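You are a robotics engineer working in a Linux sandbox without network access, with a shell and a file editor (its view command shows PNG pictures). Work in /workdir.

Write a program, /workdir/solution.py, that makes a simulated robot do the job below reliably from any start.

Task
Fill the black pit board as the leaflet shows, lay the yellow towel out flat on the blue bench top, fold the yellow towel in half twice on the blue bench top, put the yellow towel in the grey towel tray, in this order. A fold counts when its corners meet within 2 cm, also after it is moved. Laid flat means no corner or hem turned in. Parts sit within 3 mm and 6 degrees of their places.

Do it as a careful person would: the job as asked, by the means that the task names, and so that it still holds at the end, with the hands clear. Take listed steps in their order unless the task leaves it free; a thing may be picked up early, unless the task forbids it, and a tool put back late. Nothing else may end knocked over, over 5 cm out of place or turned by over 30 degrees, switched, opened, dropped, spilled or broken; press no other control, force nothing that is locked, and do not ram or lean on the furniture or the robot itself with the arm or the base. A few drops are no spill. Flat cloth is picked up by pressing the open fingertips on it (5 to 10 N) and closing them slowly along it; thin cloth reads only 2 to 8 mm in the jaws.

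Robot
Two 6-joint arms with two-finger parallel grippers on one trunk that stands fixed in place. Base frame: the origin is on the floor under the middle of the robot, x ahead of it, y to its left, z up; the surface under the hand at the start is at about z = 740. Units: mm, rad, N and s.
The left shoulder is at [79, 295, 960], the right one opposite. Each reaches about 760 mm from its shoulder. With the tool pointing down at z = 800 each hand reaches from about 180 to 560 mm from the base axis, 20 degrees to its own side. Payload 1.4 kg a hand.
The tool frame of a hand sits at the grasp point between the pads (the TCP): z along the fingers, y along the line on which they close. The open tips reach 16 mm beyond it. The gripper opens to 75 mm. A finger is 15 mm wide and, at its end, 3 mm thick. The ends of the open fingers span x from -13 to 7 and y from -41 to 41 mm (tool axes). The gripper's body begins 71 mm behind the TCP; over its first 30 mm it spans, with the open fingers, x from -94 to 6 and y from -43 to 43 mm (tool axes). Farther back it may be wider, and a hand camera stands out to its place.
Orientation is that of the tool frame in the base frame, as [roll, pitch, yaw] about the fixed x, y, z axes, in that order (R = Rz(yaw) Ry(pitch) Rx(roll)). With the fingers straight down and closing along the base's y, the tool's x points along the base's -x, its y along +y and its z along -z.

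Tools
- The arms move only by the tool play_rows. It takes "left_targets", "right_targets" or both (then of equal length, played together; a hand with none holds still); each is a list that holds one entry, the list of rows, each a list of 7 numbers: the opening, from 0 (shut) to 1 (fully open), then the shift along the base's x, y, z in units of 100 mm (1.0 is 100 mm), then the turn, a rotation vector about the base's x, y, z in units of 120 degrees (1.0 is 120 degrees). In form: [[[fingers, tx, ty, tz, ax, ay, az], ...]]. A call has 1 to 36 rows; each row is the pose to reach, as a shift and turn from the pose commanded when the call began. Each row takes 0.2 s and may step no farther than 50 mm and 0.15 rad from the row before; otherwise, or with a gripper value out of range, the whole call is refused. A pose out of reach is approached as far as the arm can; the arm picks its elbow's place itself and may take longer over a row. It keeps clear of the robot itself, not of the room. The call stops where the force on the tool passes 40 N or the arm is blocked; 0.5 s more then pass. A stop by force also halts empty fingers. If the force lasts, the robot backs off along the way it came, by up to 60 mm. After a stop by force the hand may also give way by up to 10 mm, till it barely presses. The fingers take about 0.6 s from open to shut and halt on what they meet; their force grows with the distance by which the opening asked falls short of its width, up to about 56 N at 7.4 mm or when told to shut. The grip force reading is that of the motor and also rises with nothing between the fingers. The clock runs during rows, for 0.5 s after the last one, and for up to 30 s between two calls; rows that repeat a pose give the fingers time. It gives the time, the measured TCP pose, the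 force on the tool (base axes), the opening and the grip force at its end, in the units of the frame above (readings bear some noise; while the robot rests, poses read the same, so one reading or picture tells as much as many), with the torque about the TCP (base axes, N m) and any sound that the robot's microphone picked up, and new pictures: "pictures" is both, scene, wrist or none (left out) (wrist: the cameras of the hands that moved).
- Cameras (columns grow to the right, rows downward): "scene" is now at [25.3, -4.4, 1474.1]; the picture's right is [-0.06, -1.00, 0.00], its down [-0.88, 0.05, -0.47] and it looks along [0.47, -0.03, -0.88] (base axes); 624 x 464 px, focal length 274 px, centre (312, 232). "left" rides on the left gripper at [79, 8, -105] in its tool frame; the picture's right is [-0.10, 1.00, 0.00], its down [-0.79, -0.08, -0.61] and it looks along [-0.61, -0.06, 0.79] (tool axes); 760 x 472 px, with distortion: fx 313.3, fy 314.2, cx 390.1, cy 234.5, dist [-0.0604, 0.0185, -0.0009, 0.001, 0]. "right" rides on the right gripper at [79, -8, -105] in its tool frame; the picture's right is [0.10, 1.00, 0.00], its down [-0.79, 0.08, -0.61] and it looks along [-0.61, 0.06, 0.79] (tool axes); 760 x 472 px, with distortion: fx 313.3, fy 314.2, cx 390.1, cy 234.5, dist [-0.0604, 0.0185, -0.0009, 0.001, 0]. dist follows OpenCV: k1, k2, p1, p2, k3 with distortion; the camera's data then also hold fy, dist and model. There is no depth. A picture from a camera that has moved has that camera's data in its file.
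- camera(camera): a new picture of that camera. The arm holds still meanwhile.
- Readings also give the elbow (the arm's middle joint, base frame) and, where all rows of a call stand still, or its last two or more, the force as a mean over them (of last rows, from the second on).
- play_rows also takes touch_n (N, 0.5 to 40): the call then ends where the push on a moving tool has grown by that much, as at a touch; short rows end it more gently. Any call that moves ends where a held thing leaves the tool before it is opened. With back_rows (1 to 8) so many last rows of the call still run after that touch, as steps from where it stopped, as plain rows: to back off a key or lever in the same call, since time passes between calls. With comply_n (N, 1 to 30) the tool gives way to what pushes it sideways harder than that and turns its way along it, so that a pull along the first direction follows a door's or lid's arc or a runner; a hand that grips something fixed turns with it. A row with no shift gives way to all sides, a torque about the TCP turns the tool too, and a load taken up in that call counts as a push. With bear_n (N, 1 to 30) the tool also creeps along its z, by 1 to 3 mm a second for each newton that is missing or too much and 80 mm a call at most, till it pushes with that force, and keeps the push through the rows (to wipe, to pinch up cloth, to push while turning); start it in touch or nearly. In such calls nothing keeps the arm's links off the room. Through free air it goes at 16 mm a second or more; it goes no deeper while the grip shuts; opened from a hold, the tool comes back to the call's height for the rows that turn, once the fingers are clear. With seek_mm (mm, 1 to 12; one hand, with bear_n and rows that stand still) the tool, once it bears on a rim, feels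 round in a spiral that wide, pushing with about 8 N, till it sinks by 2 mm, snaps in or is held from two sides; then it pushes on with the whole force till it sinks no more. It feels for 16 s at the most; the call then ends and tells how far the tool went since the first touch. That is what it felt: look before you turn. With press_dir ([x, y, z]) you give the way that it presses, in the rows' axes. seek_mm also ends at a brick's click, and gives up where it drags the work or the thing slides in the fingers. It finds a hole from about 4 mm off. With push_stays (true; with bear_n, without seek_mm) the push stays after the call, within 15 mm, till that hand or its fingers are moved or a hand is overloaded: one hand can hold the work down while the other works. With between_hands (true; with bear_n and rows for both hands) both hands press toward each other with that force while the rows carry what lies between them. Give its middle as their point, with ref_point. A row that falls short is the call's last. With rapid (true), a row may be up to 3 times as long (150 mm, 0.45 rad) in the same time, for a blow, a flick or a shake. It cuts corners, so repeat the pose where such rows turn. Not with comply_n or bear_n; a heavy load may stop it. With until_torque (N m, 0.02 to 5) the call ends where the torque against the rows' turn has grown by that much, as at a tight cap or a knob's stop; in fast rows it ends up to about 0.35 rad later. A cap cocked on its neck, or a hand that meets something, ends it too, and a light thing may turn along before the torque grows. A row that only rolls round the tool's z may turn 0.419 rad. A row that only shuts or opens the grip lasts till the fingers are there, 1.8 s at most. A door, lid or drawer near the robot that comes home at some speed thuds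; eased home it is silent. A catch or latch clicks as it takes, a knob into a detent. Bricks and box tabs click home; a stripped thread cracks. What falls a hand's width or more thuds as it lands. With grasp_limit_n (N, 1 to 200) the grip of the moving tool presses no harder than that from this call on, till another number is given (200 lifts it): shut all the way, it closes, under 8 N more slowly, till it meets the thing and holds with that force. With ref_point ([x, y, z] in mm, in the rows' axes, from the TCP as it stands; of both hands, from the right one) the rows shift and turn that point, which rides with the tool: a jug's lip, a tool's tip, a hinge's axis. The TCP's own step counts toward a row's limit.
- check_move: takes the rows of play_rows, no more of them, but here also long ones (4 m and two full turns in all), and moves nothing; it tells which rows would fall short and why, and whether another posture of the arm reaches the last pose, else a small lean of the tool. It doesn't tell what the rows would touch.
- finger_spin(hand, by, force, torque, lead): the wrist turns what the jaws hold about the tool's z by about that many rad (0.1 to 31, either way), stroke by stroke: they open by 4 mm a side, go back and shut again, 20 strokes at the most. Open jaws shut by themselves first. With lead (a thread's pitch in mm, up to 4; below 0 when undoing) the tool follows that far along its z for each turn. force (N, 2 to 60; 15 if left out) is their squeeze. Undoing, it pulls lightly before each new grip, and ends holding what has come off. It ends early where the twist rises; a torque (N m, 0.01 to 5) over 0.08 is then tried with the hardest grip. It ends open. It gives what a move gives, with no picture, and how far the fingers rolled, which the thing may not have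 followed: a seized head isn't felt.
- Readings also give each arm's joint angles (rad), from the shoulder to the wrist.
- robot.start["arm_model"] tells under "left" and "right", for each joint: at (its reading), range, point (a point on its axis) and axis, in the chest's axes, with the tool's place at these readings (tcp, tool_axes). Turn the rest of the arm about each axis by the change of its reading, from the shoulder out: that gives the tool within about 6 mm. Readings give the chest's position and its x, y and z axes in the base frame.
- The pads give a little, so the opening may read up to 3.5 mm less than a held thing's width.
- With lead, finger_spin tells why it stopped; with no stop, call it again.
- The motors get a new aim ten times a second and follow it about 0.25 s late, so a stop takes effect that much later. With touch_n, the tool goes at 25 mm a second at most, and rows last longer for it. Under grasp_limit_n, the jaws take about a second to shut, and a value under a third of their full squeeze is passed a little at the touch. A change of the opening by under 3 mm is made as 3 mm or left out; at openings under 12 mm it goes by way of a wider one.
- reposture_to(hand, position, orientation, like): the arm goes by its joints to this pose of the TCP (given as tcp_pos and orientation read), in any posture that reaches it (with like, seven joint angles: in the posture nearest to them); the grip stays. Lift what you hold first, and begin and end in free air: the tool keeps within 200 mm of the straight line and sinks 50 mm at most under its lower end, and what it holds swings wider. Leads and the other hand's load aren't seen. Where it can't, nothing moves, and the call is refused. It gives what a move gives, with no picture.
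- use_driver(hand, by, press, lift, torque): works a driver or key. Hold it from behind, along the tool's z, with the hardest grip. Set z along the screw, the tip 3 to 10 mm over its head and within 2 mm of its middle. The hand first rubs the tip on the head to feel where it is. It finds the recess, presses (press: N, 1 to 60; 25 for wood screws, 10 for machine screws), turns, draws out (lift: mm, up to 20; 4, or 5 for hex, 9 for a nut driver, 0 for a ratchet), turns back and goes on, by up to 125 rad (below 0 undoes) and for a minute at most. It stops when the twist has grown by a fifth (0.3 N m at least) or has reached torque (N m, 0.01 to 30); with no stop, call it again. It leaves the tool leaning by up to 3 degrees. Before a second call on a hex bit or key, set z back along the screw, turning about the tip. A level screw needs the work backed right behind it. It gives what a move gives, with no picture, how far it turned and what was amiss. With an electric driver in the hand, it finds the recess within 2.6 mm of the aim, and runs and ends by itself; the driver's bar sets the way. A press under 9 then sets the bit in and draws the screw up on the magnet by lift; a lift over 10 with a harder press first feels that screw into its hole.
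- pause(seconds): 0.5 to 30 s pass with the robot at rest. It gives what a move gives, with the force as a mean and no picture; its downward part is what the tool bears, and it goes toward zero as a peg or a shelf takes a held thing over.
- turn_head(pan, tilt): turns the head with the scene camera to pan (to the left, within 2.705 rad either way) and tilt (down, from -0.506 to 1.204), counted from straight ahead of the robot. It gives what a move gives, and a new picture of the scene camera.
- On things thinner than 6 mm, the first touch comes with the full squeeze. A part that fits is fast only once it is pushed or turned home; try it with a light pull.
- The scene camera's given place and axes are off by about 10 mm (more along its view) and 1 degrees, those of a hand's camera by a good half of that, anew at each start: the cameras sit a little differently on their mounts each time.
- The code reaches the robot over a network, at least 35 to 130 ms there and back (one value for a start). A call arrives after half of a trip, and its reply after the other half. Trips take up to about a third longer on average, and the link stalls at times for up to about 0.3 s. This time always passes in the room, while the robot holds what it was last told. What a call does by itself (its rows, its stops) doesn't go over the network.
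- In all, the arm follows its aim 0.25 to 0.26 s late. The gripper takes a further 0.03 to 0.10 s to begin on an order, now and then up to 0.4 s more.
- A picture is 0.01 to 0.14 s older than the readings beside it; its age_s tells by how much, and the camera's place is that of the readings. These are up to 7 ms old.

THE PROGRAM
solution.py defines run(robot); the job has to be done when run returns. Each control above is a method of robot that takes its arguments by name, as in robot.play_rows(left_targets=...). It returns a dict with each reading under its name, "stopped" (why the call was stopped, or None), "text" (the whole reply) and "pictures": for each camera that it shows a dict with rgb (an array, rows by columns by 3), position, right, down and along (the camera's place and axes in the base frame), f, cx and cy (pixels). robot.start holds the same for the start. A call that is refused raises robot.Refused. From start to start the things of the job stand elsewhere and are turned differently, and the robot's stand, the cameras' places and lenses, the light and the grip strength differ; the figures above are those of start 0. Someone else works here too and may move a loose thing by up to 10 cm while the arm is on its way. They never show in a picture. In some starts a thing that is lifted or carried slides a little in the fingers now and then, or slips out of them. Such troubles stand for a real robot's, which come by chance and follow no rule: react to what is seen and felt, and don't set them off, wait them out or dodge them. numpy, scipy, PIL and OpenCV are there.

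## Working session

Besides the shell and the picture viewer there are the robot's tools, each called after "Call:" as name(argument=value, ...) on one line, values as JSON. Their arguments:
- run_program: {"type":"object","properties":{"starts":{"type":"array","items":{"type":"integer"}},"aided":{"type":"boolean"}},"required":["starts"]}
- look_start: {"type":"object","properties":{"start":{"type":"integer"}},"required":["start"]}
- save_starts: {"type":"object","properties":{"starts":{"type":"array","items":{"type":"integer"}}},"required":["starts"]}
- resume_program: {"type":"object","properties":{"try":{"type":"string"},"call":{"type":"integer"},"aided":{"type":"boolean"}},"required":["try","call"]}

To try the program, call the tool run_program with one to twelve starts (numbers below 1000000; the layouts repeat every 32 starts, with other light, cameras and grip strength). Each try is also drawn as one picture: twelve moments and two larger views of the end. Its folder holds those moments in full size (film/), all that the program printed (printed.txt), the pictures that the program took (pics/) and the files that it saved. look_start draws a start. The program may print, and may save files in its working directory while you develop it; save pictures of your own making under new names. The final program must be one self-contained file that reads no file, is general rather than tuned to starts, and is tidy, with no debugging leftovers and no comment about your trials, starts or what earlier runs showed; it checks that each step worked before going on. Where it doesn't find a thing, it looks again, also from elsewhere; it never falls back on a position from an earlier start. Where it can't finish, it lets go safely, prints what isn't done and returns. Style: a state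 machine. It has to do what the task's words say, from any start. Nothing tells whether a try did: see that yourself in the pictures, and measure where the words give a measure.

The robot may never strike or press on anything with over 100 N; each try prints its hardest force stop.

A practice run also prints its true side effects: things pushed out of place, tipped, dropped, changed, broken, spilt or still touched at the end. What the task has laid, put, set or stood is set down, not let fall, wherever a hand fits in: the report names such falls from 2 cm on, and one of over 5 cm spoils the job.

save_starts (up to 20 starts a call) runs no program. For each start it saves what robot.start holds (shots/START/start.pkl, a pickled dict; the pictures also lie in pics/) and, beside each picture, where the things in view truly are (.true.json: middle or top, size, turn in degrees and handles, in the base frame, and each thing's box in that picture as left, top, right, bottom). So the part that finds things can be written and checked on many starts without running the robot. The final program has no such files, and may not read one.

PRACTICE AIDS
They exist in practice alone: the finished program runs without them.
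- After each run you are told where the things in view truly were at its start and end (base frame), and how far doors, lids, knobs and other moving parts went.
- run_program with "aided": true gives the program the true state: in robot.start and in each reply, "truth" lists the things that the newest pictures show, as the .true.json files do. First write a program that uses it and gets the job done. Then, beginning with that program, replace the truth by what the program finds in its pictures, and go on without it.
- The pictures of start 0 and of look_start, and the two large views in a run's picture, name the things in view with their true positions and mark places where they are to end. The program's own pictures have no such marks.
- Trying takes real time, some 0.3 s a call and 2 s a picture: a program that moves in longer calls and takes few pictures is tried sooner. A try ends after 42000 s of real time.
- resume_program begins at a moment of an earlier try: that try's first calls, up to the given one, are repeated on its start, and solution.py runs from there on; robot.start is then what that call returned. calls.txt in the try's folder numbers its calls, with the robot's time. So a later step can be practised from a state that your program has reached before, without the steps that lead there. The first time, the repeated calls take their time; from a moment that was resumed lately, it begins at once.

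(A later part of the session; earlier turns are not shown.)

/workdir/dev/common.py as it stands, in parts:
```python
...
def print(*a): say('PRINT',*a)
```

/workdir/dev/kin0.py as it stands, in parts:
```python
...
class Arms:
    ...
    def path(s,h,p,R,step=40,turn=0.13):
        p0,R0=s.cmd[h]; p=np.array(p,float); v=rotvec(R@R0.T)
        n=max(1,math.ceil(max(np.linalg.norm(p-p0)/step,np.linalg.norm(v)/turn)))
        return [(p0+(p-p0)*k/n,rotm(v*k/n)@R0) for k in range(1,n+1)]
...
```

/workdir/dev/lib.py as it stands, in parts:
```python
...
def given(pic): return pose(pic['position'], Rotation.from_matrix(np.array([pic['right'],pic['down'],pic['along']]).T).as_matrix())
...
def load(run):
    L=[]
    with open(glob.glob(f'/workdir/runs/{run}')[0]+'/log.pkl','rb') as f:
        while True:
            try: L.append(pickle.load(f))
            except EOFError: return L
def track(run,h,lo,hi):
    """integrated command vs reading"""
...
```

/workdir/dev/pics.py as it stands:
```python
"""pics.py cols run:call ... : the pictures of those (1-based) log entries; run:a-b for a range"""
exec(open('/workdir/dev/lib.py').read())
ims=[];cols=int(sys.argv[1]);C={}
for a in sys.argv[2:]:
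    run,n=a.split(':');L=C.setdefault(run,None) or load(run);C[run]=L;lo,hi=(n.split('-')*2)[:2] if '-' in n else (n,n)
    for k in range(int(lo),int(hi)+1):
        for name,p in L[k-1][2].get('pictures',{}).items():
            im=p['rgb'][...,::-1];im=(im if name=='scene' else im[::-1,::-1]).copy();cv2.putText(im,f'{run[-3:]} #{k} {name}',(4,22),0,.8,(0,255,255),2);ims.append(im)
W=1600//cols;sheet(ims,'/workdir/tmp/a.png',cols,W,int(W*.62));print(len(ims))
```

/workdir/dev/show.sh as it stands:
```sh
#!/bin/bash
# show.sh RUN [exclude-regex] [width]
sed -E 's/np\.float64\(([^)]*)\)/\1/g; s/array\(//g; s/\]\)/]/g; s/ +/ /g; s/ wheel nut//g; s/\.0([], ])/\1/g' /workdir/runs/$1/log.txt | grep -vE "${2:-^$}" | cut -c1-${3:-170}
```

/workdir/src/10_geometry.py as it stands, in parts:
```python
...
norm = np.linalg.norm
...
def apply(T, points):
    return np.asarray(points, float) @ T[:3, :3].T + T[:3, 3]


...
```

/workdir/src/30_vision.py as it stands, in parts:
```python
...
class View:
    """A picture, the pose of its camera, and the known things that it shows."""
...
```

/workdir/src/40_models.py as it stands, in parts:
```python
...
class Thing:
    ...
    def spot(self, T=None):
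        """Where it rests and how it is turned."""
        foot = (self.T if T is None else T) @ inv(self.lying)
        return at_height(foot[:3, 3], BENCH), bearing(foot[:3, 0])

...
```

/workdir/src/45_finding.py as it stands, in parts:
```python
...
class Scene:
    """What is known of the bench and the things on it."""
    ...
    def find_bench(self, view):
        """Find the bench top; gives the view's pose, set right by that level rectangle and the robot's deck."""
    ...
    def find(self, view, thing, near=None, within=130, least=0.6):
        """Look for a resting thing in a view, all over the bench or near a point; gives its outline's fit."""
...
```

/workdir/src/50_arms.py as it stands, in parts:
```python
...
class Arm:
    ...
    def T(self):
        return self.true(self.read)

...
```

Call:
run_program(starts=[219,139,153,170,186,209,132], aided=true)

```text
start 219: the program ran to its end; ended at 415 s after 289 calls; force stops 1, the hardest at 40 N; side effects: none; picture: runs/015_start219/film.png
truly, at the start (base frame, mm): black pit board middle [562.0, 479.0, 763.0], turned 2.0 degrees; red wheel nut middle [382.0, 325.0, 750.0], turned 88.0 degrees; red wheel nut middle [561.0, 338.0, 750.0], turned -166.0 degrees; blue wheel nut middle [291.0, 585.0, 750.0], turned 74.0 degrees; blue wheel nut middle [308.0, 467.0, 750.0], turned -95.0 degrees; wheel nut socket middle [315.0, 259.0, 761.0], turned 84.0 degrees; orange paint marker middle [299.0, -143.0, 747.0], turned -12.0 degrees; green valve tool middle [389.0, 154.0, 746.0], turned -3.0 degrees; tyre pressure tester middle [372.0, -40.0, 747.0], turned 12.0 degrees; yellow towel middle [491.0, 150.0, 757.0], its own corners [[432.0, 246.0, 743.0], [376.0, 94.0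, 743.0], [610.0, 39.0, 743.0], [546.0, 240.0, 744.0]], 38% lying open; blue bench top top [598.0, 180.0, 740.0], turned -90.0 degrees; tray top [584.0, -95.0, 744.0], turned -86.0 degrees; grey towel tray middle [584.0, -95.0, 752.0], turned -86.0 degrees
truly, at the end (base frame, mm): black pit board middle [560.0, 478.0, 763.0], turned 2.0 degrees; red wheel nut middle [478.0, 435.0, 764.0], turned 122.0 degrees; red wheel nut middle [475.0, 515.0, 764.0], turned -177.0 degrees; blue wheel nut middle [645.0, 440.0, 764.0], turned 121.0 degrees; wheel nut socket middle [562.0, 440.0, 775.0], turned 1.0 degrees; orange paint marker middle [299.0, -143.0, 747.0], turned -12.0 degrees; green valve tool middle [389.0, 154.0, 746.0], turned 175.0 degrees; tyre pressure tester middle [372.0, -40.0, 747.0], turned 12.0 degrees; yellow towel middle [491.0, 150.0, 757.0], its own corners [[432.0, 246.0, 743.0], [375.0, 94.0, 743.0], [610.0, 39.0, 743.0], [546.0, 240.0, 744.0]], 38% lying open; tray top [584.0, -95.0, 744.0], turned -86.0 degrees; grey towel tray middle [584.0, -95.0, 752.0], turned -86.0 degrees

start 139: the program ran to its end; ended at 259 s after 201 calls; force stops 0; side effects: none; picture: runs/015_start139/film.png
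truly, at the start (base frame, mm): black pit board middle [463.0, 277.0, 763.0], turned -78.0 degrees; red wheel nut middle [232.0, 344.0, 750.0], turned -162.0 degrees; red wheel nut middle [196.0, 78.0, 750.0], turned 74.0 degrees; blue wheel nut middle [275.0, 89.0, 750.0], turned 71.0 degrees; blue wheel nut middle [313.0, 475.0, 750.0], turned 7.0 degrees; wheel nut socket middle [309.0, 214.0, 761.0], turned 151.0 degrees; orange paint marker middle [198.0, -388.0, 747.0], turned -10.0 degrees; green valve tool middle [257.0, -230.0, 746.0], turned 153.0 degrees; tyre pressure tester middle [307.0, -385.0, 747.0], turned 22.0 degrees; yellow towel middle [394.0, 20.0, 758.0], its own corners [[351.0, 64.0, 743.0], [290.0, -35.0, 743.0], [552.0, -21.0, 743.0], [379.0, 130.0, 744.0]], 37% lying open; blue bench top top [498.0, -20.0, 740.0], turned -90.0 degrees; tray top [545.0, -379.0, 744.0], turned -73.0 degrees; grey towel tray middle [545.0, -379.0, 752.0], turned -73.0 degrees
truly, at the end (base frame, mm): black pit board middle [463.0, 277.0, 763.0], turned -78.0 degrees; red wheel nut middle [232.0, 344.0, 750.0], turned -162.0 degrees; red wheel nut middle [196.0, 78.0, 750.0], turned 74.0 degrees; blue wheel nut middle [275.0, 89.0, 750.0], turned 71.0 degrees; blue wheel nut middle [313.0, 475.0, 750.0], turned 7.0 degrees; wheel nut socket middle [309.0, 214.0, 761.0], turned 151.0 degrees; orange paint marker middle [497.0, 322.0, 817.0], turned 24.0 degrees; green valve tool middle [504.0, 286.0, 800.0], turned -4.0 degrees; tyre pressure tester middle [532.0, 241.0, 759.0], turned 130.0 degrees; yellow towel middle [394.0, 20.0, 758.0], its own corners [[351.0, 64.0, 743.0], [290.0, -35.0, 743.0], [552.0, -21.0, 743.0], [379.0, 130.0, 744.0]],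 37% lying open; blue bench top top [498.0, -20.0, 740.0], turned -90.0 degrees; tray top [545.0, -379.0, 744.0], turned -73.0 degrees; leaflet middle [680.0, 292.0, 873.0], turned -88.0 degrees; grey towel tray middle [545.0, -379.0, 752.0], turned -73.0 degrees

start 153: the program ran to its end; ended at 243 s after 177 calls; force stops 0; side effects: none; picture: runs/015_start153/film.png
truly, at the start (base frame, mm): black pit board middle [470.0, 298.0, 763.0], turned -78.0 degrees; red wheel nut middle [379.0, 526.0, 750.0], turned 172.0 degrees; red wheel nut middle [211.0, 241.0, 750.0], turned -50.0 degrees; blue wheel nut middle [331.0, 237.0, 750.0], turned 83.0 degrees; blue wheel nut middle [281.0, 348.0, 750.0], turned 133.0 degrees; wheel nut socket middle [288.0, 449.0, 761.0], turned -132.0 degrees; orange paint marker middle [210.0, -257.0, 747.0], turned -1.0 degrees; green valve tool middle [308.0, -160.0, 746.0], turned -173.0 degrees; tyre pressure tester middle [281.0, -289.0, 747.0], turned -15.0 degrees; yellow towel middle [461.0, 13.0, 757.0], its own corners [[419.0, 72.0, 743.0], [344.0, -25.0, 743.0], [593.0, -41.0, 743.0], [540.0, 140.0, 745.0]], 42% lying open; blue bench top top [498.0, 30.0, 740.0], turned -90.0 degrees; tray top [518.0, -211.0, 744.0], turned -83.0 degrees; grey towel tray middle [518.0, -211.0, 752.0], turned -83.0 degrees
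truly, at the end (base frame, mm): black pit board middle [470.0, 298.0, 763.0], turned -78.0 degrees; red wheel nut middle [379.0, 526.0, 750.0], turned 172.0 degrees; red wheel nut middle [211.0, 241.0, 750.0], turned -50.0 degrees; blue wheel nut middle [331.0, 237.0, 750.0], turned 83.0 degrees; blue wheel nut middle [281.0, 348.0, 750.0], turned 133.0 degrees; wheel nut socket middle [288.0, 449.0, 761.0], turned -132.0 degrees; orange paint marker middle [504.0, 342.0, 817.0], turned 23.0 degrees; green valve tool middle [512.0, 306.0, 800.0], turned -3.0 degrees; tyre pressure tester middle [519.0, 266.0, 818.0], turned 8.0 degrees; yellow towel middle [461.0, 13.0, 757.0], its own corners [[419.0, 72.0, 743.0], [344.0, -25.0, 743.0], [593.0, -41.0, 743.0], [540.0, 140.0, 745.0]], 42% lying open; blue bench top top [498.0, 30.0, 740.0], turned -90.0 degrees; tray top [518.0, -211.0, 744.0], turned -83.0 degrees; leaflet middle [715.0, 265.0, 873.0], turned -91.0 degrees; grey towel tray middle [518.0, -211.0, 752.0], turned -83.0 degrees

start 170: the program ran to its end; ended at 254 s after 168 calls; force stops 0; side effects: none; picture: runs/015_start170/film.png
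truly, at the start (base frame, mm): black pit board middle [480.0, 262.0, 763.0], turned -83.0 degrees; red wheel nut middle [278.0, 167.0, 750.0], turned -141.0 degrees; red wheel nut middle [320.0, 269.0, 750.0], turned -58.0 degrees; blue wheel nut middle [189.0, 201.0, 750.0], turned -12.0 degrees; blue wheel nut middle [323.0, 36.0, 750.0], turned -165.0 degrees; wheel nut socket middle [205.0, -104.0, 761.0], turned -108.0 degrees; orange paint marker middle [332.0, -525.0, 747.0], turned 3.0 degrees; green valve tool middle [268.0, -201.0, 746.0], turned 160.0 degrees; tyre pressure tester middle [314.0, -335.0, 747.0], turned -14.0 degrees; yellow towel middle [499.0, -157.0, 757.0], its own corners [[447.0, -99.0, 743.0], [383.0, -203.0, 743.0], [630.0, -193.0, 743.0], [575.0, -35.0, 745.0]], 41% lying open; blue bench top top [498.0, -120.0, 740.0], turned -90.0 degrees; tray top [533.0, -473.0, 744.0], turned -93.0 degrees; leaflet middle [682.0, 183.0, 873.0], turned -90.0 degrees; grey towel tray middle [533.0, -473.0, 752.0], turned -93.0 degrees
truly, at the end (base frame, mm): black pit board middle [480.0, 262.0, 763.0], turned -83.0 degrees; red wheel nut middle [431.0, 340.0, 764.0], turned -84.0 degrees; red wheel nut middle [510.0, 350.0, 764.0], turned -144.0 degrees; blue wheel nut middle [189.0, 201.0, 750.0], turned -12.0 degrees; blue wheel nut middle [530.0, 183.0, 764.0], turned -144.0 degrees; wheel nut socket middle [205.0, -104.0, 761.0], turned -108.0 degrees; orange paint marker middle [332.0, -525.0, 747.0], turned 3.0 degrees; green valve tool middle [268.0, -201.0, 746.0], turned 160.0 degrees; tyre pressure tester middle [314.0, -335.0, 747.0], turned -14.0 degrees; yellow towel middle [499.0, -157.0, 757.0], its own corners [[447.0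, -99.0, 743.0], [383.0, -203.0, 743.0], [630.0, -193.0, 743.0], [575.0, -35.0, 745.0]], 41% lying open; blue bench top top [498.0, -120.0, 740.0], turned -90.0 degrees; tray top [533.0, -473.0, 744.0], turned -93.0 degrees; grey towel tray middle [533.0, -473.0, 752.0], turned -93.0 degrees; leaflet middle [682.0, 183.0, 873.0], turned -90.0 degrees

start 186: the program ran to its end; ended at 199 s after 167 calls; force stops 0; side effects: none; picture: runs/015_start186/film.png
truly, at the start (base frame, mm): black pit board middle [475.0, 30.0, 763.0], turned -107.0 degrees; red wheel nut middle [191.0, 209.0, 750.0], turned -120.0 degrees; red wheel nut middle [285.0, 278.0, 750.0], turned -141.0 degrees; blue wheel nut middle [320.0, 9.0, 750.0], turned 147.0 degrees; blue wheel nut middle [304.0, 134.0, 750.0], turned -111.0 degrees; wheel nut socket middle [220.0, -116.0, 761.0], turned 124.0 degrees; orange paint marker middle [204.0, -518.0, 747.0], turned -15.0 degrees; green valve tool middle [253.0, -291.0, 746.0], turned 173.0 degrees; tyre pressure tester middle [264.0, -534.0, 747.0], turned -8.0 degrees; yellow towel middle [460.0, -240.0, 759.0], its own corners [[381.0, -168.0, 743.0], [345.0, -263.0, 743.0], [600.0, -326.0, 743.0], [471.0, -137.0, 745.0]], 38% lying open; blue bench top top [498.0, -220.0, 740.0], turned -90.0 degrees; tray top [439.0, -480.0, 744.0], turned -83.0 degrees; grey towel tray middle [439.0, -480.0, 752.0], turned -83.0 degrees
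truly, at the end (base frame, mm): black pit board middle [475.0, 30.0, 763.0], turned -107.0 degrees; red wheel nut middle [461.0, 123.0, 764.0], turned 74.0 degrees; red wheel nut middle [538.0, 99.0, 764.0], turned 133.0 degrees; blue wheel nut middle [413.0, -38.0, 764.0], turned -167.0 degrees; blue wheel nut middle [490.0, -61.0, 764.0], turned -47.0 degrees; wheel nut socket middle [439.0, 41.0, 775.0], turned 73.0 degrees; orange paint marker middle [204.0, -518.0, 747.0], turned -15.0 degrees; green valve tool middle [253.0, -291.0, 746.0], turned 173.0 degrees; tyre pressure tester middle [264.0, -534.0, 747.0], turned -8.0 degrees; yellow towel middle [460.0, -240.0, 759.0], its own corners [[381.0, -168.0, 743.0], [345.0, -263.0, 743.0], [600.0, -326.0, 743.0], [471.0, -137.0, 745.0]], 38% lying open; tray top [439.0, -480.0, 744.0], turned -83.0 degrees; leaflet middle [711.0, 52.0, 873.0], turned -93.0 degrees

start 209: the program ran to its end; ended at 588 s after 417 calls; force stops 0; side effects: pk socket is still touched; picture: runs/015_start209/film.png
truly, at the start (base frame, mm): black pit board middle [507.0, 109.0, 763.0], turned 3.0 degrees; red wheel nut middle [326.0, 238.0, 750.0], turned 133.0 degrees; red wheel nut middle [328.0, 12.0, 750.0], turned -68.0 degrees; blue wheel nut middle [334.0, -112.0, 750.0], turned -51.0 degrees; blue wheel nut middle [395.0, 375.0, 750.0], turned 125.0 degrees; wheel nut socket middle [561.0, 280.0, 761.0], turned -158.0 degrees; orange paint marker middle [281.0, -423.0, 747.0], turned -1.0 degrees; green valve tool middle [228.0, -272.0, 746.0], turned 172.0 degrees; tyre pressure tester middle [324.0, -363.0, 747.0], turned -6.0 degrees; yellow towel middle [465.0, -149.0, 758.0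], its own corners [[336.0, -80.0, 743.0], [371.0, -189.0, 744.0], [610.0, -219.0, 743.0], [485.0, -59.0, 752.0]], 35% lying open; blue bench top top [548.0, -120.0, 740.0], turned -90.0 degrees; tray top [505.0, -390.0, 744.0], turned -101.0 degrees; grey towel tray middle [505.0, -390.0, 752.0], turned -101.0 degrees
truly, at the end (base frame, mm): black pit board middle [507.0, 109.0, 763.0], turned 3.0 degrees; red wheel nut middle [421.0, 143.0, 764.0], turned -57.0 degrees; blue wheel nut middle [589.0, 152.0, 764.0], turned 62.0 degrees; blue wheel nut middle [593.0, 74.0, 764.0], turned 3.0 degrees; wheel nut socket middle [502.0, 68.0, 797.0], turned 94.0 degrees; orange paint marker middle [281.0, -423.0, 747.0], turned -1.0 degrees; green valve tool middle [228.0, -272.0, 746.0], turned 172.0 degrees; tyre pressure tester middle [324.0, -363.0, 747.0], turned -6.0 degrees; yellow towel middle [453.0, 24.0, 760.0], its own corners [[288.0, 48.0, 743.0], [335.0, -4.0, 742.0], [594.0, -78.0, 743.0], [560.0, 118.0, 758.0]], 50% lying open; blue bench top top [548.0, -120.0, 740.0], turned -90.0 degrees; tray top [505.0, -390.0, 744.0], turned -101.0 degrees; leaflet middle [758.0, 174.0, 873.0], turned -93.0 degrees

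start 132: the program ran to its end; ended at 218 s after 176 calls; force stops 0; side effects: none; picture: runs/015_start132/film.png
truly, at the start (base frame, mm): black pit board middle [594.0, 250.0, 763.0], turned -104.0 degrees; red wheel nut middle [509.0, 493.0, 750.0], turned -66.0 degrees; red wheel nut middle [367.0, 432.0, 750.0], turned -178.0 degrees; blue wheel nut middle [468.0, 60.0, 750.0], turned 163.0 degrees; blue wheel nut middle [331.0, -16.0, 750.0], turned 155.0 degrees; wheel nut socket middle [407.0, 325.0, 761.0], turned -37.0 degrees; orange paint marker middle [319.0, -450.0, 747.0], turned -2.0 degrees; green valve tool middle [281.0, -227.0, 746.0], turned 165.0 degrees; tyre pressure tester middle [364.0, -334.0, 747.0], turned -7.0 degrees; yellow towel middle [507.0, -131.0, 760.0], its own corners [[411.0, -111.0, 743.0], [419.0, -198.0, 743.0], [670.0, -127.0, 743.0], [453.0, -37.0, 769.0]], 33% lying open; blue bench top top [598.0, -70.0, 740.0], turned -90.0 degrees; grey towel tray middle [545.0, -379.0, 752.0], turned -108.0 degrees
truly, at the end (base frame, mm): black pit board middle [594.0, 250.0, 763.0], turned -104.0 degrees; red wheel nut middle [509.0, 493.0, 750.0], turned -66.0 degrees; red wheel nut middle [367.0, 432.0, 750.0], turned -178.0 degrees; blue wheel nut middle [468.0, 60.0, 750.0], turned 163.0 degrees; blue wheel nut middle [331.0, -16.0, 750.0], turned 155.0 degrees; wheel nut socket middle [407.0, 325.0, 761.0], turned -37.0 degrees; orange paint marker middle [644.0, 278.0, 817.0], turned 110.0 degrees; green valve tool middle [635.0, 240.0, 800.0], turned 60.0 degrees; tyre pressure tester middle [612.0, 210.0, 794.0], turned 64.0 degrees; yellow towel middle [507.0, -131.0, 760.0],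 its own corners [[411.0, -111.0, 743.0], [419.0, -198.0, 743.0], [670.0, -127.0, 743.0], [453.0, -37.0, 769.0]], 33% lying open; blue bench top top [598.0, -70.0, 740.0], turned -90.0 degrees; tray top [545.0, -379.0, 744.0], turned -108.0 degrees; leaflet middle [828.0, 228.0, 873.0], turned -92.0 degrees; grey towel tray middle [545.0, -379.0, 752.0], turned -108.0 degrees
```

```bash
cd /workdir; for s in 219 139 132; do echo "== $s"; dev/show.sh 015_start$s 'sight_seat|get_ready|inspect \(.(red|blue|socket)' 130 | tail -n 17; done
```

```text
== 219
1414 319.5 #231 PRINT Setback: the valve tool does not keep still.
1436 325.5 #234 recover 
1494 344.4 #241 inspect ('valve tool', [381., 158., 747.], [389, 154, 746]
1531 356.5 #250 inspect ('valve tool', [375., 154., 747.], [389, 154, 746]
1557 365.2 #255 inspect ('valve tool', [379., 157., 747.], [389, 154, 746]
1571 369.5 #259 inspect ('valve tool', [380., 155., 747.], [389, 154, 746]
1584 373.8 #263 inspect ('valve tool', [380., 188., 747.], [389, 154, 746]
1584 373.8 #263 pick TROUBLE the valve tool does not keep still
1584 373.8 #263 PRINT Setback: the valve tool does not keep still.
1602 379.5 #266 recover 
1653 397.9 #273 inspect ('valve tool', [383., 193., 747.], [389, 154, 746]
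1673 402.2 #277 inspect ('valve tool', [380., 186., 747.], [389, 154, 746]
1694 406.5 #281 inspect ('valve tool', [380., 187., 747.], [389, 154, 746]
1715 410.8 #285 inspect ('valve tool', [380., 187., 747.], [389, 154, 746]
1734 415.1 #289 inspect ('valve tool', [381., 186., 747.], [389, 154, 746]
1734 415.1 #289 pick TROUBLE the valve tool does not keep still
1734 415.1 #289 PRINT Setback: the valve tool does not keep still.
== 139
 510 146.2 #105 pick r w13.5 hold [27.5 -0. 7.1] tilt -100.1
 608 166.7 #121 hand_over l w13.5 hold [11.9 -0.1 79.5] tilt -10.5
 675 178.8 #132 lower (-0.6, [-0.6, 1.5, 1.3])
 687 181.4 #135 seat ('paint marker', ([ 1.1, 0.6, 63. ], 0, [463, 277, 763], -78.0), 0.91, [('val', None), ('pai', 0.9)]
 694 183.6 #137 inspect ('pressure tester', [ 314., -382., 748.], [307, -385, 747]
 721 191.4 #144 pick r w10.9 hold [26.6 0. 4.5] tilt -109.2
 839 215.1 #159 hand_over l w11.2 hold [11.2 0. 75.8] tilt -10.3
 910 228.5 #172 lower (30.3, [ 2.4, -0.4, 6.3])
 979 241.2 #188 lower (-1.4, [-3.2, -0.6, 0.1])
 990 243.7 #191 at_home ('valve tool', 0.52)
 990 243.7 #191 at_home ('pressure tester', 0.0)
 990 243.7 #191 seat ('pressure tester', ([ 7.8, -4.7, 68. ], 17, [463, 277, 763], -78.0), 0.6, [('val', 0.52), ('pai', None), ('p
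1002 247.5 #193 find_board ([448.4, 290.1, 740. ], -1.336693074066303)
1006 248.6 #195 at_home ('pressure tester', 0.0)
1014 251 #197 at_home ('pressure tester', 0.06)
1036 258.9 #201 at_home ('pressure tester', 0.0)
1036 258.9 #201 astray ['pressure tester']
== 132
 383 106.4 #77 lower (1, [-3.9, 1.8, 6.6])
 397 109.8 #81 seat ('valve tool', ([-0.2, 0.2, 46. ], 0, [594, 250, 763], -104.0), 0.92, [('val', 0.68)]
 403 112 #83 inspect ('paint marker', [ 311., -459., 747.], [319, -450, 747]
 430 120.7 #90 pick r w13.6 hold [26.2 0. 1.9] tilt -109.9
 528 143.3 #106 hand_over l w13.6 hold [45.7 -0.3 63.2] tilt -40.0
 600 156.3 #121 lower (0.3, [-0.2, 0.6, 2.1])
 615 159.7 #125 seat ('paint marker', ([-1.3, -0.3, 63. ], 0, [594, 250, 763], -104.0), 0.88, [('val', 0.63), ('pai', 0.84)]
 623 162 #127 inspect ('pressure tester', [ 363., -345., 747.], [364, -334, 747]
 656 171.5 #135 pick r w11 hold [26. -0. 6.9] tilt -99.6
 765 193.4 #151 hand_over l w12.5 hold [44.6 -0.7 60.8] tilt -39.7
 842 208.2 #167 lower (0.8, [ 3. , -1.1, 1.5])
 853 210.8 #170 at_home ('pressure tester', 0.48)
 853 210.8 #170 seat ('pressure tester', ([ -3.5, -14.9, 40. ], 120, [594, 250, 763], -104.0), 0.72, [('val', 0.73), ('pai', 0.61)
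 860 213.2 #172 find_board ([593.4, 242.2, 740. ], -1.8235594258826466)
 867 215 #174 at_home ('pressure tester', 0.5)
 874 217.5 #176 at_home ('valve tool', 0.55)
 874 217.5 #176 astray []
```

```bash
cd /workdir; dev/show.sh 015_start139 | sed -n '/hand_over l w11.2/,/seat (.pressure/p' | cut -c1-110; dev/show.sh 015_start132 | sed -n '/hand_over l w12.5/,/seat (.pressure/p' | cut -c1-110; python dev/pics.py 4 015_start139:158 015_start139:166-168 015_start139:181-191 015_start132:146-170
```

```text
 839 215.1 #159 hand_over l w11.2 hold [11.2 0. 75.8] tilt -10.3
 872 221.9 #161 sight_seat (True, 'l w11.2 hold [13.8 1.3 75.4] tilt -12.0', [39. , 43.4, 87.4])
 879 223.1 #163 sight_seat (True, 'l w11.2 hold [13.8 1.3 75.4] tilt -12.0', [36.1, 41.9, 59.6])
 885 224.1 #165 sight_seat (True, 'l w11.2 hold [17.4 2. 75.3] tilt -14.2', [34.9, 45.8, 54.6])
 891 225.1 #167 sight_seat (True, 'l w11.2 hold [22. 2.5 75. ] tilt -17.3', [34.6, 45.3, 50.5])
 898 226.2 #169 sight_seat (True, 'l w11.2 hold [19.7 2.2 75.3] tilt -15.9', [41.2, 40.2, 50.8])
 904 227.3 #171 sight_seat (True, 'l w11.2 hold [16.7 2. 75.5] tilt -14.0', [39.6, 40.6, 48.2])
 910 228.5 #172 lower (30.3, [ 2.4, -0.4, 6.3])
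 926 231.4 #175 sight_seat (True, 'l w11.2 hold [14.1 1.8 75.9] tilt -12.5', [38. , 41.8, 88.2])
 933 232.6 #177 sight_seat (True, 'l w11.2 hold [26.6 1.6 73.8] tilt -20.0', [27.5, 45.6, 61. ])
 942 234.2 #179 sight_seat (True, 'l w11.2 hold [31.7 2.3 72.6] tilt -23.2', [33.4, 44.5, 55.2])
 949 235.4 #181 sight_seat (True, 'l w11.2 hold [39.9 3.3 70.1] tilt -29.1', [30.7, 45.1, 52.6])
 959 236.9 #183 sight_seat (True, 'l w11.2 hold [39.9 3.3 70.1] tilt -29.1', [37.5, 44.2, 50.4])
 966 238 #185 sight_seat (True, 'l w11.2 hold [38.4 3.5 70.8] tilt -28.2', [39.8, 41.3, 49.5])
 979 241.2 #188 lower (-1.4, [-3.2, -0.6, 0.1])
 990 243.7 #191 at_home ('valve tool', 0.52)
 990 243.7 #191 at_home ('pressure tester', 0.0)
 990 243.7 #191 seat ('pressure tester', ([ 7.8, -4.7, 68. ], 17, [463, 277, 763], -78.0), 0.6, [('val', 0.52)
 765 193.4 #151 hand_over l w12.5 hold [44.6 -0.7 60.8] tilt -39.7
 783 197 #153 sight_seat (True, 'l w12.5 hold [44.6 -0.7 60.8] tilt -39.7', [42.6, 40. , 80.6])
 790 198.3 #155 sight_seat (True, 'l w12.5 hold [44.6 -0.7 60.8] tilt -39.7', [37.3, 42.3, 63.9])
 797 199.4 #157 sight_seat (True, 'l w12.5 hold [54.3 -0.8 55.8] tilt -47.0', [35.1, 31.7, 51.5])
 806 201.1 #159 sight_seat (True, 'l w12.5 hold [54.3 -0.8 55.8] tilt -47.0', [37.6, 40. , 45.2])
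 813 202.2 #161 sight_seat (True, 'l w12.5 hold [54.3 -0.8 55.8] tilt -47.0', [37.4, 42. , 49.9])
 842 208.2 #167 lower (0.8, [ 3. , -1.1, 1.5])
 853 210.8 #170 at_home ('pressure tester', 0.48)
 853 210.8 #170 seat ('pressure tester', ([ -3.5, -14.9, 40. ], 120, [594, 250, 763], -104.0), 0.72, [('val', 
13
```

View /workdir/tmp/a.png

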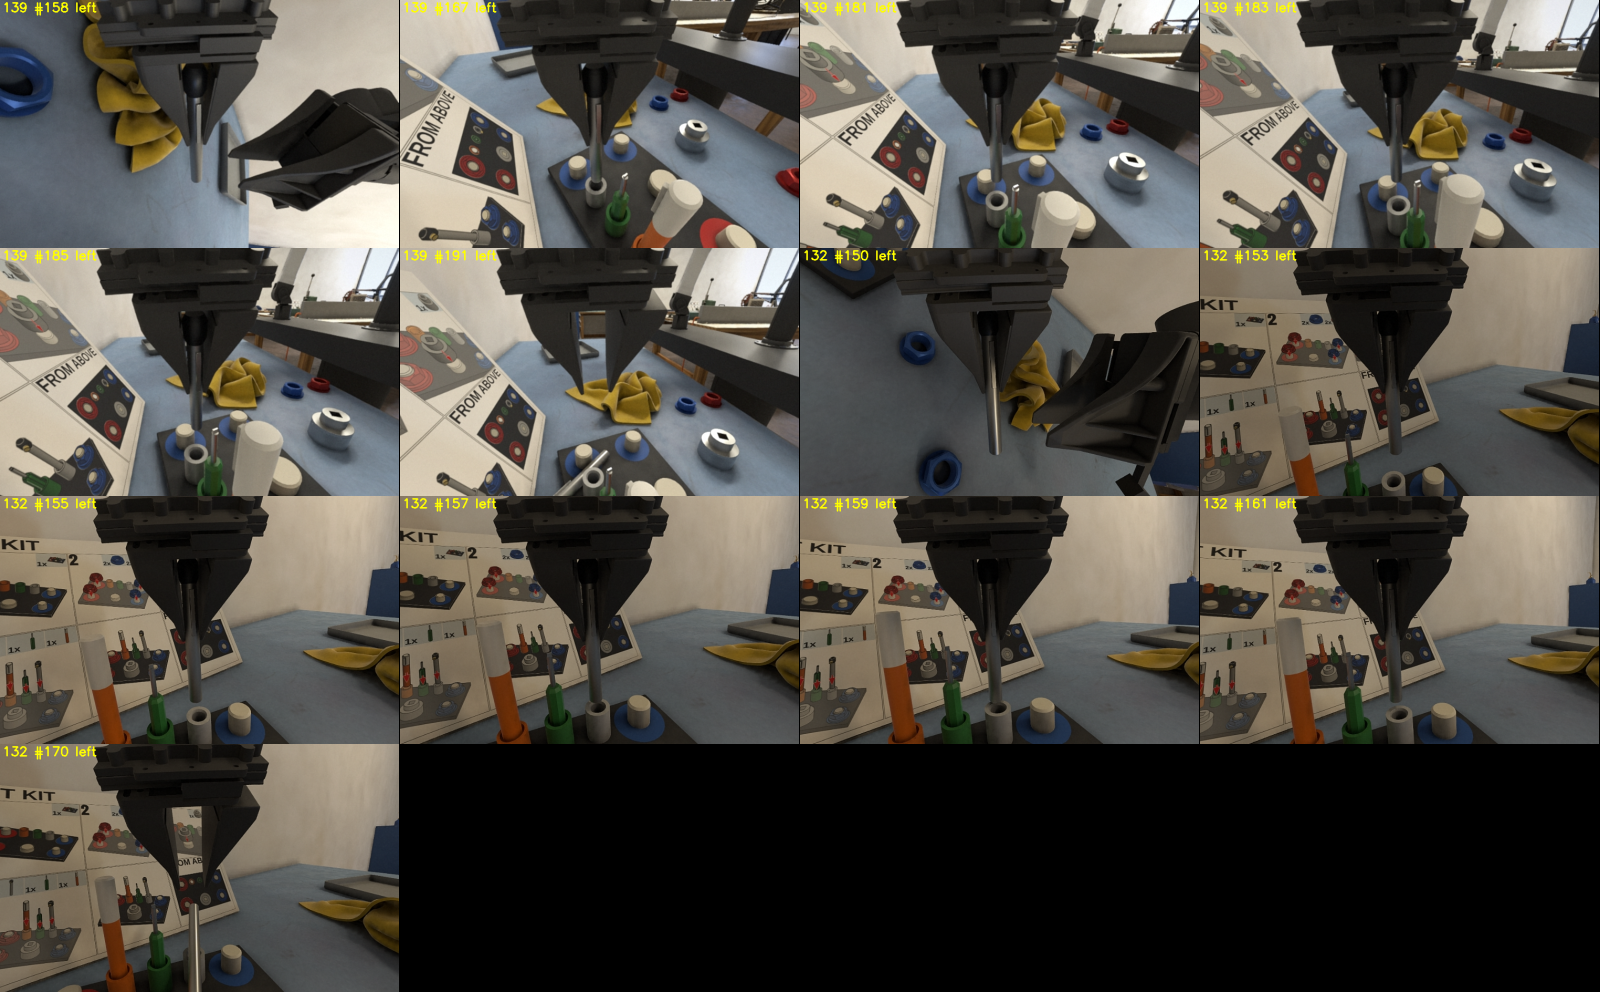

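```bash
cd /workdir; cat > tmp/tilt.py <<'E'
exec(open('/workdir/dev/lib.py').read())
for run in ['015_start139','015_start132','015_start153','014_start101','014_start112']:
    L=load(run);last=None
    for n,(c,k,r,st) in enumerate(L,1):
        s=st['left']
        if c=='camera' and 'left' in r['pictures'] and s['hold'] is not None and 10<s['width']<15:
            P=s['T']@s['hold'];t=[t for t in r['truth'] if any(w in t['name'] for w in('tester','marker','valve')) and t['centre'][2]>790]
            if not t: continue
            t=min(t,key=lambda t:norm(np.array(t['centre'])-apply(P,[0,0,55])))
            if t['name']!=last: print('\n',run[-3:],t['name'][-6:],end=': ');last=t['name']
            print('#%d %.0f/%s'%(n,np.degrees(np.arccos(P[2,2])),t.get('tilt')),end=' ')
print(t)
E
python tmp/tilt.py; dev/show.sh 015_start153 | sed -n '/hand_over l w1[12]\.. hold .*/,$p' | grep -A9 -E "hand_over" | tail -12| cut -c1-110
```

```text
 139 e tool: #66 46/45 #69 0/3 #71 0/3 #73 0/3 
 139 marker: #120 58/57 #123 1/1 #125 0/0 #127 1/2 #129 0/2 
 139 tester: #158 67/67 #161 1/2 #163 0/1 #165 1/1 #167 0/2 #169 1/6 #171 1/5 #175 1/2 #177 1/1 #179 0/7 #181 1/11 #183 0/17 #185 1/17 
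 132 e tool: #59 45/44 #62 1/0 #64 0/5 #66 1/5 #68 0/6 #70 1/5 #72 1/6 
 132 marker: #105 67/67 #108 1/1 #110 0/0 #112 0/1 #114 0/2 #116 0/2 #118 0/3 
 132 tester: #150 61/60 #153 1/0 #155 0/1 #157 0/0 #159 1/7 #161 0/7 
 153 e tool: #61 46/45 #64 0/3 #66 0/2 #68 1/2 #70 1/1 #72 1/1 
 153 marker: #116 32/31 #119 0/1 #121 1/0 #123 0/0 
 153 tester: #152 31/30 #155 1/1 #157 0/0 #159 0/0 #161 1/1 #163 1/1 
 101 e tool: #217 45/44 #220 0/4 #222 0/4 #224 0/4 #226 0/4 #228 0/2 #230 0/1 
 101 marker: #260 76/75 #263 0/1 #265 0/0 #267 0/0 #269 1/1 #271 0/3 #273 0/3 
 112 e tool: #200 35/34 #203 0/3 #205 1/3 #207 0/4 #209 0/4 #211 0/4 
 112 marker: #242 75/75 #245 0/0 #247 1/1 #249 1/1 #251 0/3 {'name': 'orange paint marker', 'centre': [574.0, 134.0, 857.0], 'size': [16.0, 18.0, 126.0], 'yaw': 86.0, 'tilt': 3, 'foot_top_z': [793.0, 920.0]}
 688 183 #131 inspect ('pressure tester', [ 269., -299., 747.], [281, -289, 747]
 718 191.3 #138 pick r w10.8 hold [-26.4 0. 22.8] tilt 71.0
 831 214.5 #153 hand_over l w11.2 hold [12. 0. 75.3] tilt -10.5
 854 219.6 #155 sight_seat (True, 'l w11.2 hold [14.7 -0.2 75.2] tilt -11.9', [37.6, 40.5, 86.2])
 861 220.8 #157 sight_seat (True, 'l w11.2 hold [14.7 -0.2 75.2] tilt -11.9', [37.3, 42.8, 61.8])
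 867 221.8 #159 sight_seat (True, 'l w11.2 hold [16.5 -1. 74.8] tilt -12.7', [36.2, 42.6, 54.7])
 872 222.8 #161 sight_seat (True, 'l w11.2 hold [16.5 -1. 74.8] tilt -12.7', [37. , 40.1, 48.9])
 878 223.8 #163 sight_seat (True, 'l w11.2 hold [16.5 -1. 74.8] tilt -12.7', [37.6, 41.6, 50.5])
 894 227 #166 lower (-1, [-1.3, 1.1, 1.8])
 908 229.7 #169 at_home ('pressure tester', 0.52)
 908 229.7 #169 seat ('pressure tester', ([ 3.5, -0.7, 64. ], 0, [470, 298, 763], -78.0), 0.78, [('val', 0.85)
 917 231.7 #171 find_board ([462.8, 290.6, 740. ], -1.368621259105476)
```

```bash
cd /workdir; echo == 219; dev/show.sh 015_start219 'sight_seat|get_ready|inspect|at_home' 120 | grep -B2 -A3 -E "stop:" | head -12;  echo == 170; dev/show.sh 015_start170 'sight_seat|get_ready|at_home|lower|PRINT' 120 | tail -n 12; echo == 209; dev/show.sh 015_start209 'sight_seat|get_ready|at_home|PRINT' 110 | tail -n 42
```

```text
== 219
 181 54.2 #32 calibrate_arms ([1.3, 1. , 4.9, 3.3, 5.2, 2.7, 3.2, 4.2], ([554.8, 479.6, 740. ], 0.02183033471445716), [5
 218 68.7 #41 stop: stopped in row 1 (left hand): the force on the tool passed its limit at 40 N (the readings are from 
 222 69.7 #42 pick l w35.5 hold [ 5.6 -0. 25.1] tilt -20.1
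 260 77.9 #51 lower (0.5, [-0.9, -1.4, 0.9])
 270 80.4 #54 seat ('red', ([ 0.3, -0.1, 10. ], 0, [562, 479, 763], 2.0), 0.92, [('red', 1.0)]
== 170
 350 109.3 #80 seat ('red', ([ 0.6, 0.9, 10. ], 0, [480, 262, 763], -83.0), 0.83, [('red', 0.93), ('red', 0.93)]
 360 112.6 #82 inspect ('blue', [303., 37., 751.], [323, 36, 750]
 380 119.2 #89 pick l w35.1 hold [-0.2 0. 23.7] tilt -9.5
 439 132.9 #107 seat ('blue', ([ 0.5, -0. , 10. ], 0, [480, 262, 763], -83.0), 0.98, [('red', None), ('red', None), ('bl
 455 137.9 #111 inspect ('blue', [166., 203., 750.], [189, 201, 750]
 457 137.9 #111 bring_nearer TROUBLE the blue cannot be taken where it lies
 481 145.3 #114 recover 
 576 178.7 #130 inspect TROUBLE the blue is nowhere to be seen
 591 182.8 #133 recover 
 696 216.1 #149 inspect TROUBLE the blue is nowhere to be seen
 713 220.2 #152 recover 
 813 253.6 #168 inspect TROUBLE the blue is nowhere to be seen
== 209
1188 203.9 #169 inspect ('socket', [549., 272., 760.], [561, 280, 761]
1217 210.7 #176 pick l w31.3 hold [10.8 0. 44.1] tilt -19.8
1266 219.2 #180 find_board ([494.1, 97.8, 740. ], 0.032121795332284146)
1379 228.7 #194 lower (16.6, [-0.6, -0.7, 8.8])
1515 238.4 #209 lower (18.1, [-1.8, 0.1, 6.3])
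1684 257.6 #213 lower (17.5, [ 1.3, -1.2, 7.4])
1778 264.9 #223 lower (16.2, [-4.8, 2.2, 7.2])
1959 283.8 #226 lower (16.6, [-2.1, -0.1, 6.1])
2033 292.4 #231 find_board ([494.6, 99. , 740. ], 0.03633483947564267)
2132 301.1 #243 lower (16.3, [-2.4, 0.4, 11.3])
2336 319.5 #246 lower (17.3, [-0.2, -0.2, 5.6])
2356 320.9 #247 seat TROUBLE the socket did not go home
2410 329.7 #253 lower (3.2, [-0.9, 2.7, 6.8])
2422 332.8 #256 put_aside 
2441 337.8 #259 recover 
2462 344.4 #261 inspect ('socket', [250., -5., 764.], [267, 6, 761]
2487 350.8 #268 pick l w31.3 hold [11.5 -0. 44.7] tilt -19.5
2587 360.6 #277 lower (13.8, [-1.1, 0.1, 9.6])
2697 369.6 #290 lower (16, [-3.7, 1.5, 7.6])
2885 388 #293 lower (16.5, [-2.3, 1.7, 5.4])
2949 395.7 #298 find_board ([494.3, 97.6, 740. ], 0.036207106223156586)
3006 402.8 #304 lower (16.4, [-3.3, 1.2, 8.3])
3201 423.5 #309 lower (13.5, [-4.3, 2.5, 9.2])
3250 431.4 #314 find_board ([493.9, 97.9, 740. ], 0.03581988805668963)
3265 435.7 #318 find_board ([494.1, 97.8, 740. ], 0.03598480048497713)
3280 440 #322 find_board ([494.3, 97.8, 740. ], 0.03631928496180136)
3320 446.2 #330 lower (16.3, [0.2, 0.5, 8.4])
3472 464.6 #333 lower (15.7, [0.6, 0.6, 8.9])
3489 466 #334 seat TROUBLE the socket did not go home
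3529 474.8 #341 lower (2.5, [0. , 0.3, 5.9])
3539 477.8 #344 put_aside 
3558 483 #347 recover 
3579 489.9 #349 inspect ('socket', [ 338., -144., 764.], [357, -132, 761]
3606 497.3 #357 pick l w31.6 hold [13.1 -0. 43.8] tilt -20.2
3692 506.6 #369 lower (16.1, [-1.4, -0.3, 8.2])
3767 514.2 #381 lower (17.7, [-0.4, 1.4, 6.6])
3950 533.2 #384 lower (15, [-2.1, 0.9, 6.6])
4020 540.8 #395 lower (16.4, [-1.9, 1.3, 9.3])
4164 559.2 #398 lower (17, [-0.6, 1.1, 5.6])
4238 568.3 #413 lower (16.6, [-2.5, 1.4, 7.1])
4418 586.7 #416 lower (16.9, [-0.7, 0.6, 7.2])
4444 588.1 #417 seat TROUBLE the socket did not go home
```

```bash
cd /workdir; cat > tmp/cal1.py <<'E'
exec(open('/workdir/dev/lib.py').read())
for run in sorted(glob.glob('runs/015*')):
    L=load(os.path.basename(run));S=Scene()
    c,k,r,st=[e for e in L if e[0]=='camera' and 'scene' in e[2]['pictures']][0]
    pic=r['pictures']['scene'];v=View(pic,given(pic));v.T=S.find_bench(v);f=S.find(v,S.board,least=.5)
    tr={t['name']:t for t in r['truth']};b=tr['black pit board']
    cal=[l for l in open(run+'/log.txt') if 'calibrate_arms' in l][0]
    print(run[-3:],'bench',(S.bench.T[:2,3]-tr['blue bench top']['top'][:2]).round(1),'board',(f.T[:3,3]-[*b['centre'][:2],740]).round(1),round(np.degrees(S.board.spot(f.T)[1])-b['yaw'],1),cal.split('calibrate_arms')[1].replace('array','')[:150])
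E
python tmp/cal1.py; python - <<'E'
exec(open('/workdir/dev/lib.py').read())
track('015_start219','left',36,42)
E
python dev/pics.py 3 015_start209:177-193 015_start219:37-38
```

```text
132 bench [-0.4 14.3] board [-0.5 14.   0.2] 0.6  (([6.3, 4. , 5.9, 2.7, 2.4, 4.4, 6.6, 2.1, 2.7, 4.4, 4.1, 8.3]), (([594.2, 243.5, 740. ]), -1.8213046441016643), [594.0, 250.0, 763.0], [])

139 bench [-0.2 -0.5] board [-0.4  0.  -0. ] 0.0  (([2.9, 2.3, 2.7, 3.9, 1.6, 4.8, 3.5, 2.7, 5.1, 4.7, 2.5, 2.6]), (([447.7, 290.2, 740. ]), -1.3328165495012718), [463.0, 277.0, 763.0], ['red wheel n
153 bench [1.2 0.6] board [0.6 0.1 0.2] -0.0  (([3.3, 2.6, 4.5, 3.7, 4. , 2.5, 2.7, 4. , 2.6, 3.1, 4.4, 4.6]), (([462.9, 291.4, 740. ]), -1.3710181028152593), [470.0, 298.0, 763.0], [])

170 bench [ 1.  -0.6] board [ 0.3 -0.2  0.1] -0.3  (([3. , 3.6, 3.4, 2.9, 4.5, 1.3, 2.4, 2.7, 5. , 4. , 3.7, 4. ]), (([460.4, 264.6, 740. ]), -1.4514284678618212), [480.0, 262.0, 763.0], ['blue wheel 
37 play 1 t65.1 step [ -1.4  -0.5 -18.6] read [560.8 344.2 791.4] lag [  84.2 -239.4  -30.8] F [1.9, 0.1, -0.4] w 48.0 
38 play 2 t66.2 step [ -1.    0.8 -16.8] read [559.5 345.5 774.7] lag [  83.8 -238.9  -30.8] F [1.1, 0.4, 0.5] w 48.0 
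39 play 1 t67.0 step [ 0.4 -0.5 -6.1] read [558.3 345.4 768.2] lag [  82.2 -238.6  -31.2] F [-1.5, -0.2, -0.2] w 48.0 
40 play 1 t67.8 step [ 1.6 -0.4  0.4] read [559.5 345.2 767.2] lag [  81.8 -238.4  -32.6] F [-0.8, 0.3, 0.0] w 48.0 
41 play 1 t68.7 step [0. 0. 0.] read [561.1 344.5 769.7] lag [0. 0. 0.] F [0.0, -0.4, 0.5] w 40.2 STOP
42 play 2 t69.7 step [-0.2 -0.  25. ] read [555.7 343.5 785.9] lag [-5.2 -1.  -8.8] F [-0.1, 1.2, -1.3] w 35.5 
8Traceback (most recent call last):
  File "/workdir/tmp/cal1.py", line 8, in <module>
    print(run[-3:],'bench',(S.bench.T[:2,3]-tr['blue bench top']['top'][:2]).round(1),'board',(f.T[:3,3]-[*b['centre'][:2],740]).round(1),round(np.degrees(S.board.spot(f.T)[1])-b['yaw'],1),cal.split('calibrate_arms')[1].replace('array','')[:150])
                                            ~~^^^^^^^^^^^^^^^^^^
KeyError: 'blue bench top'
```

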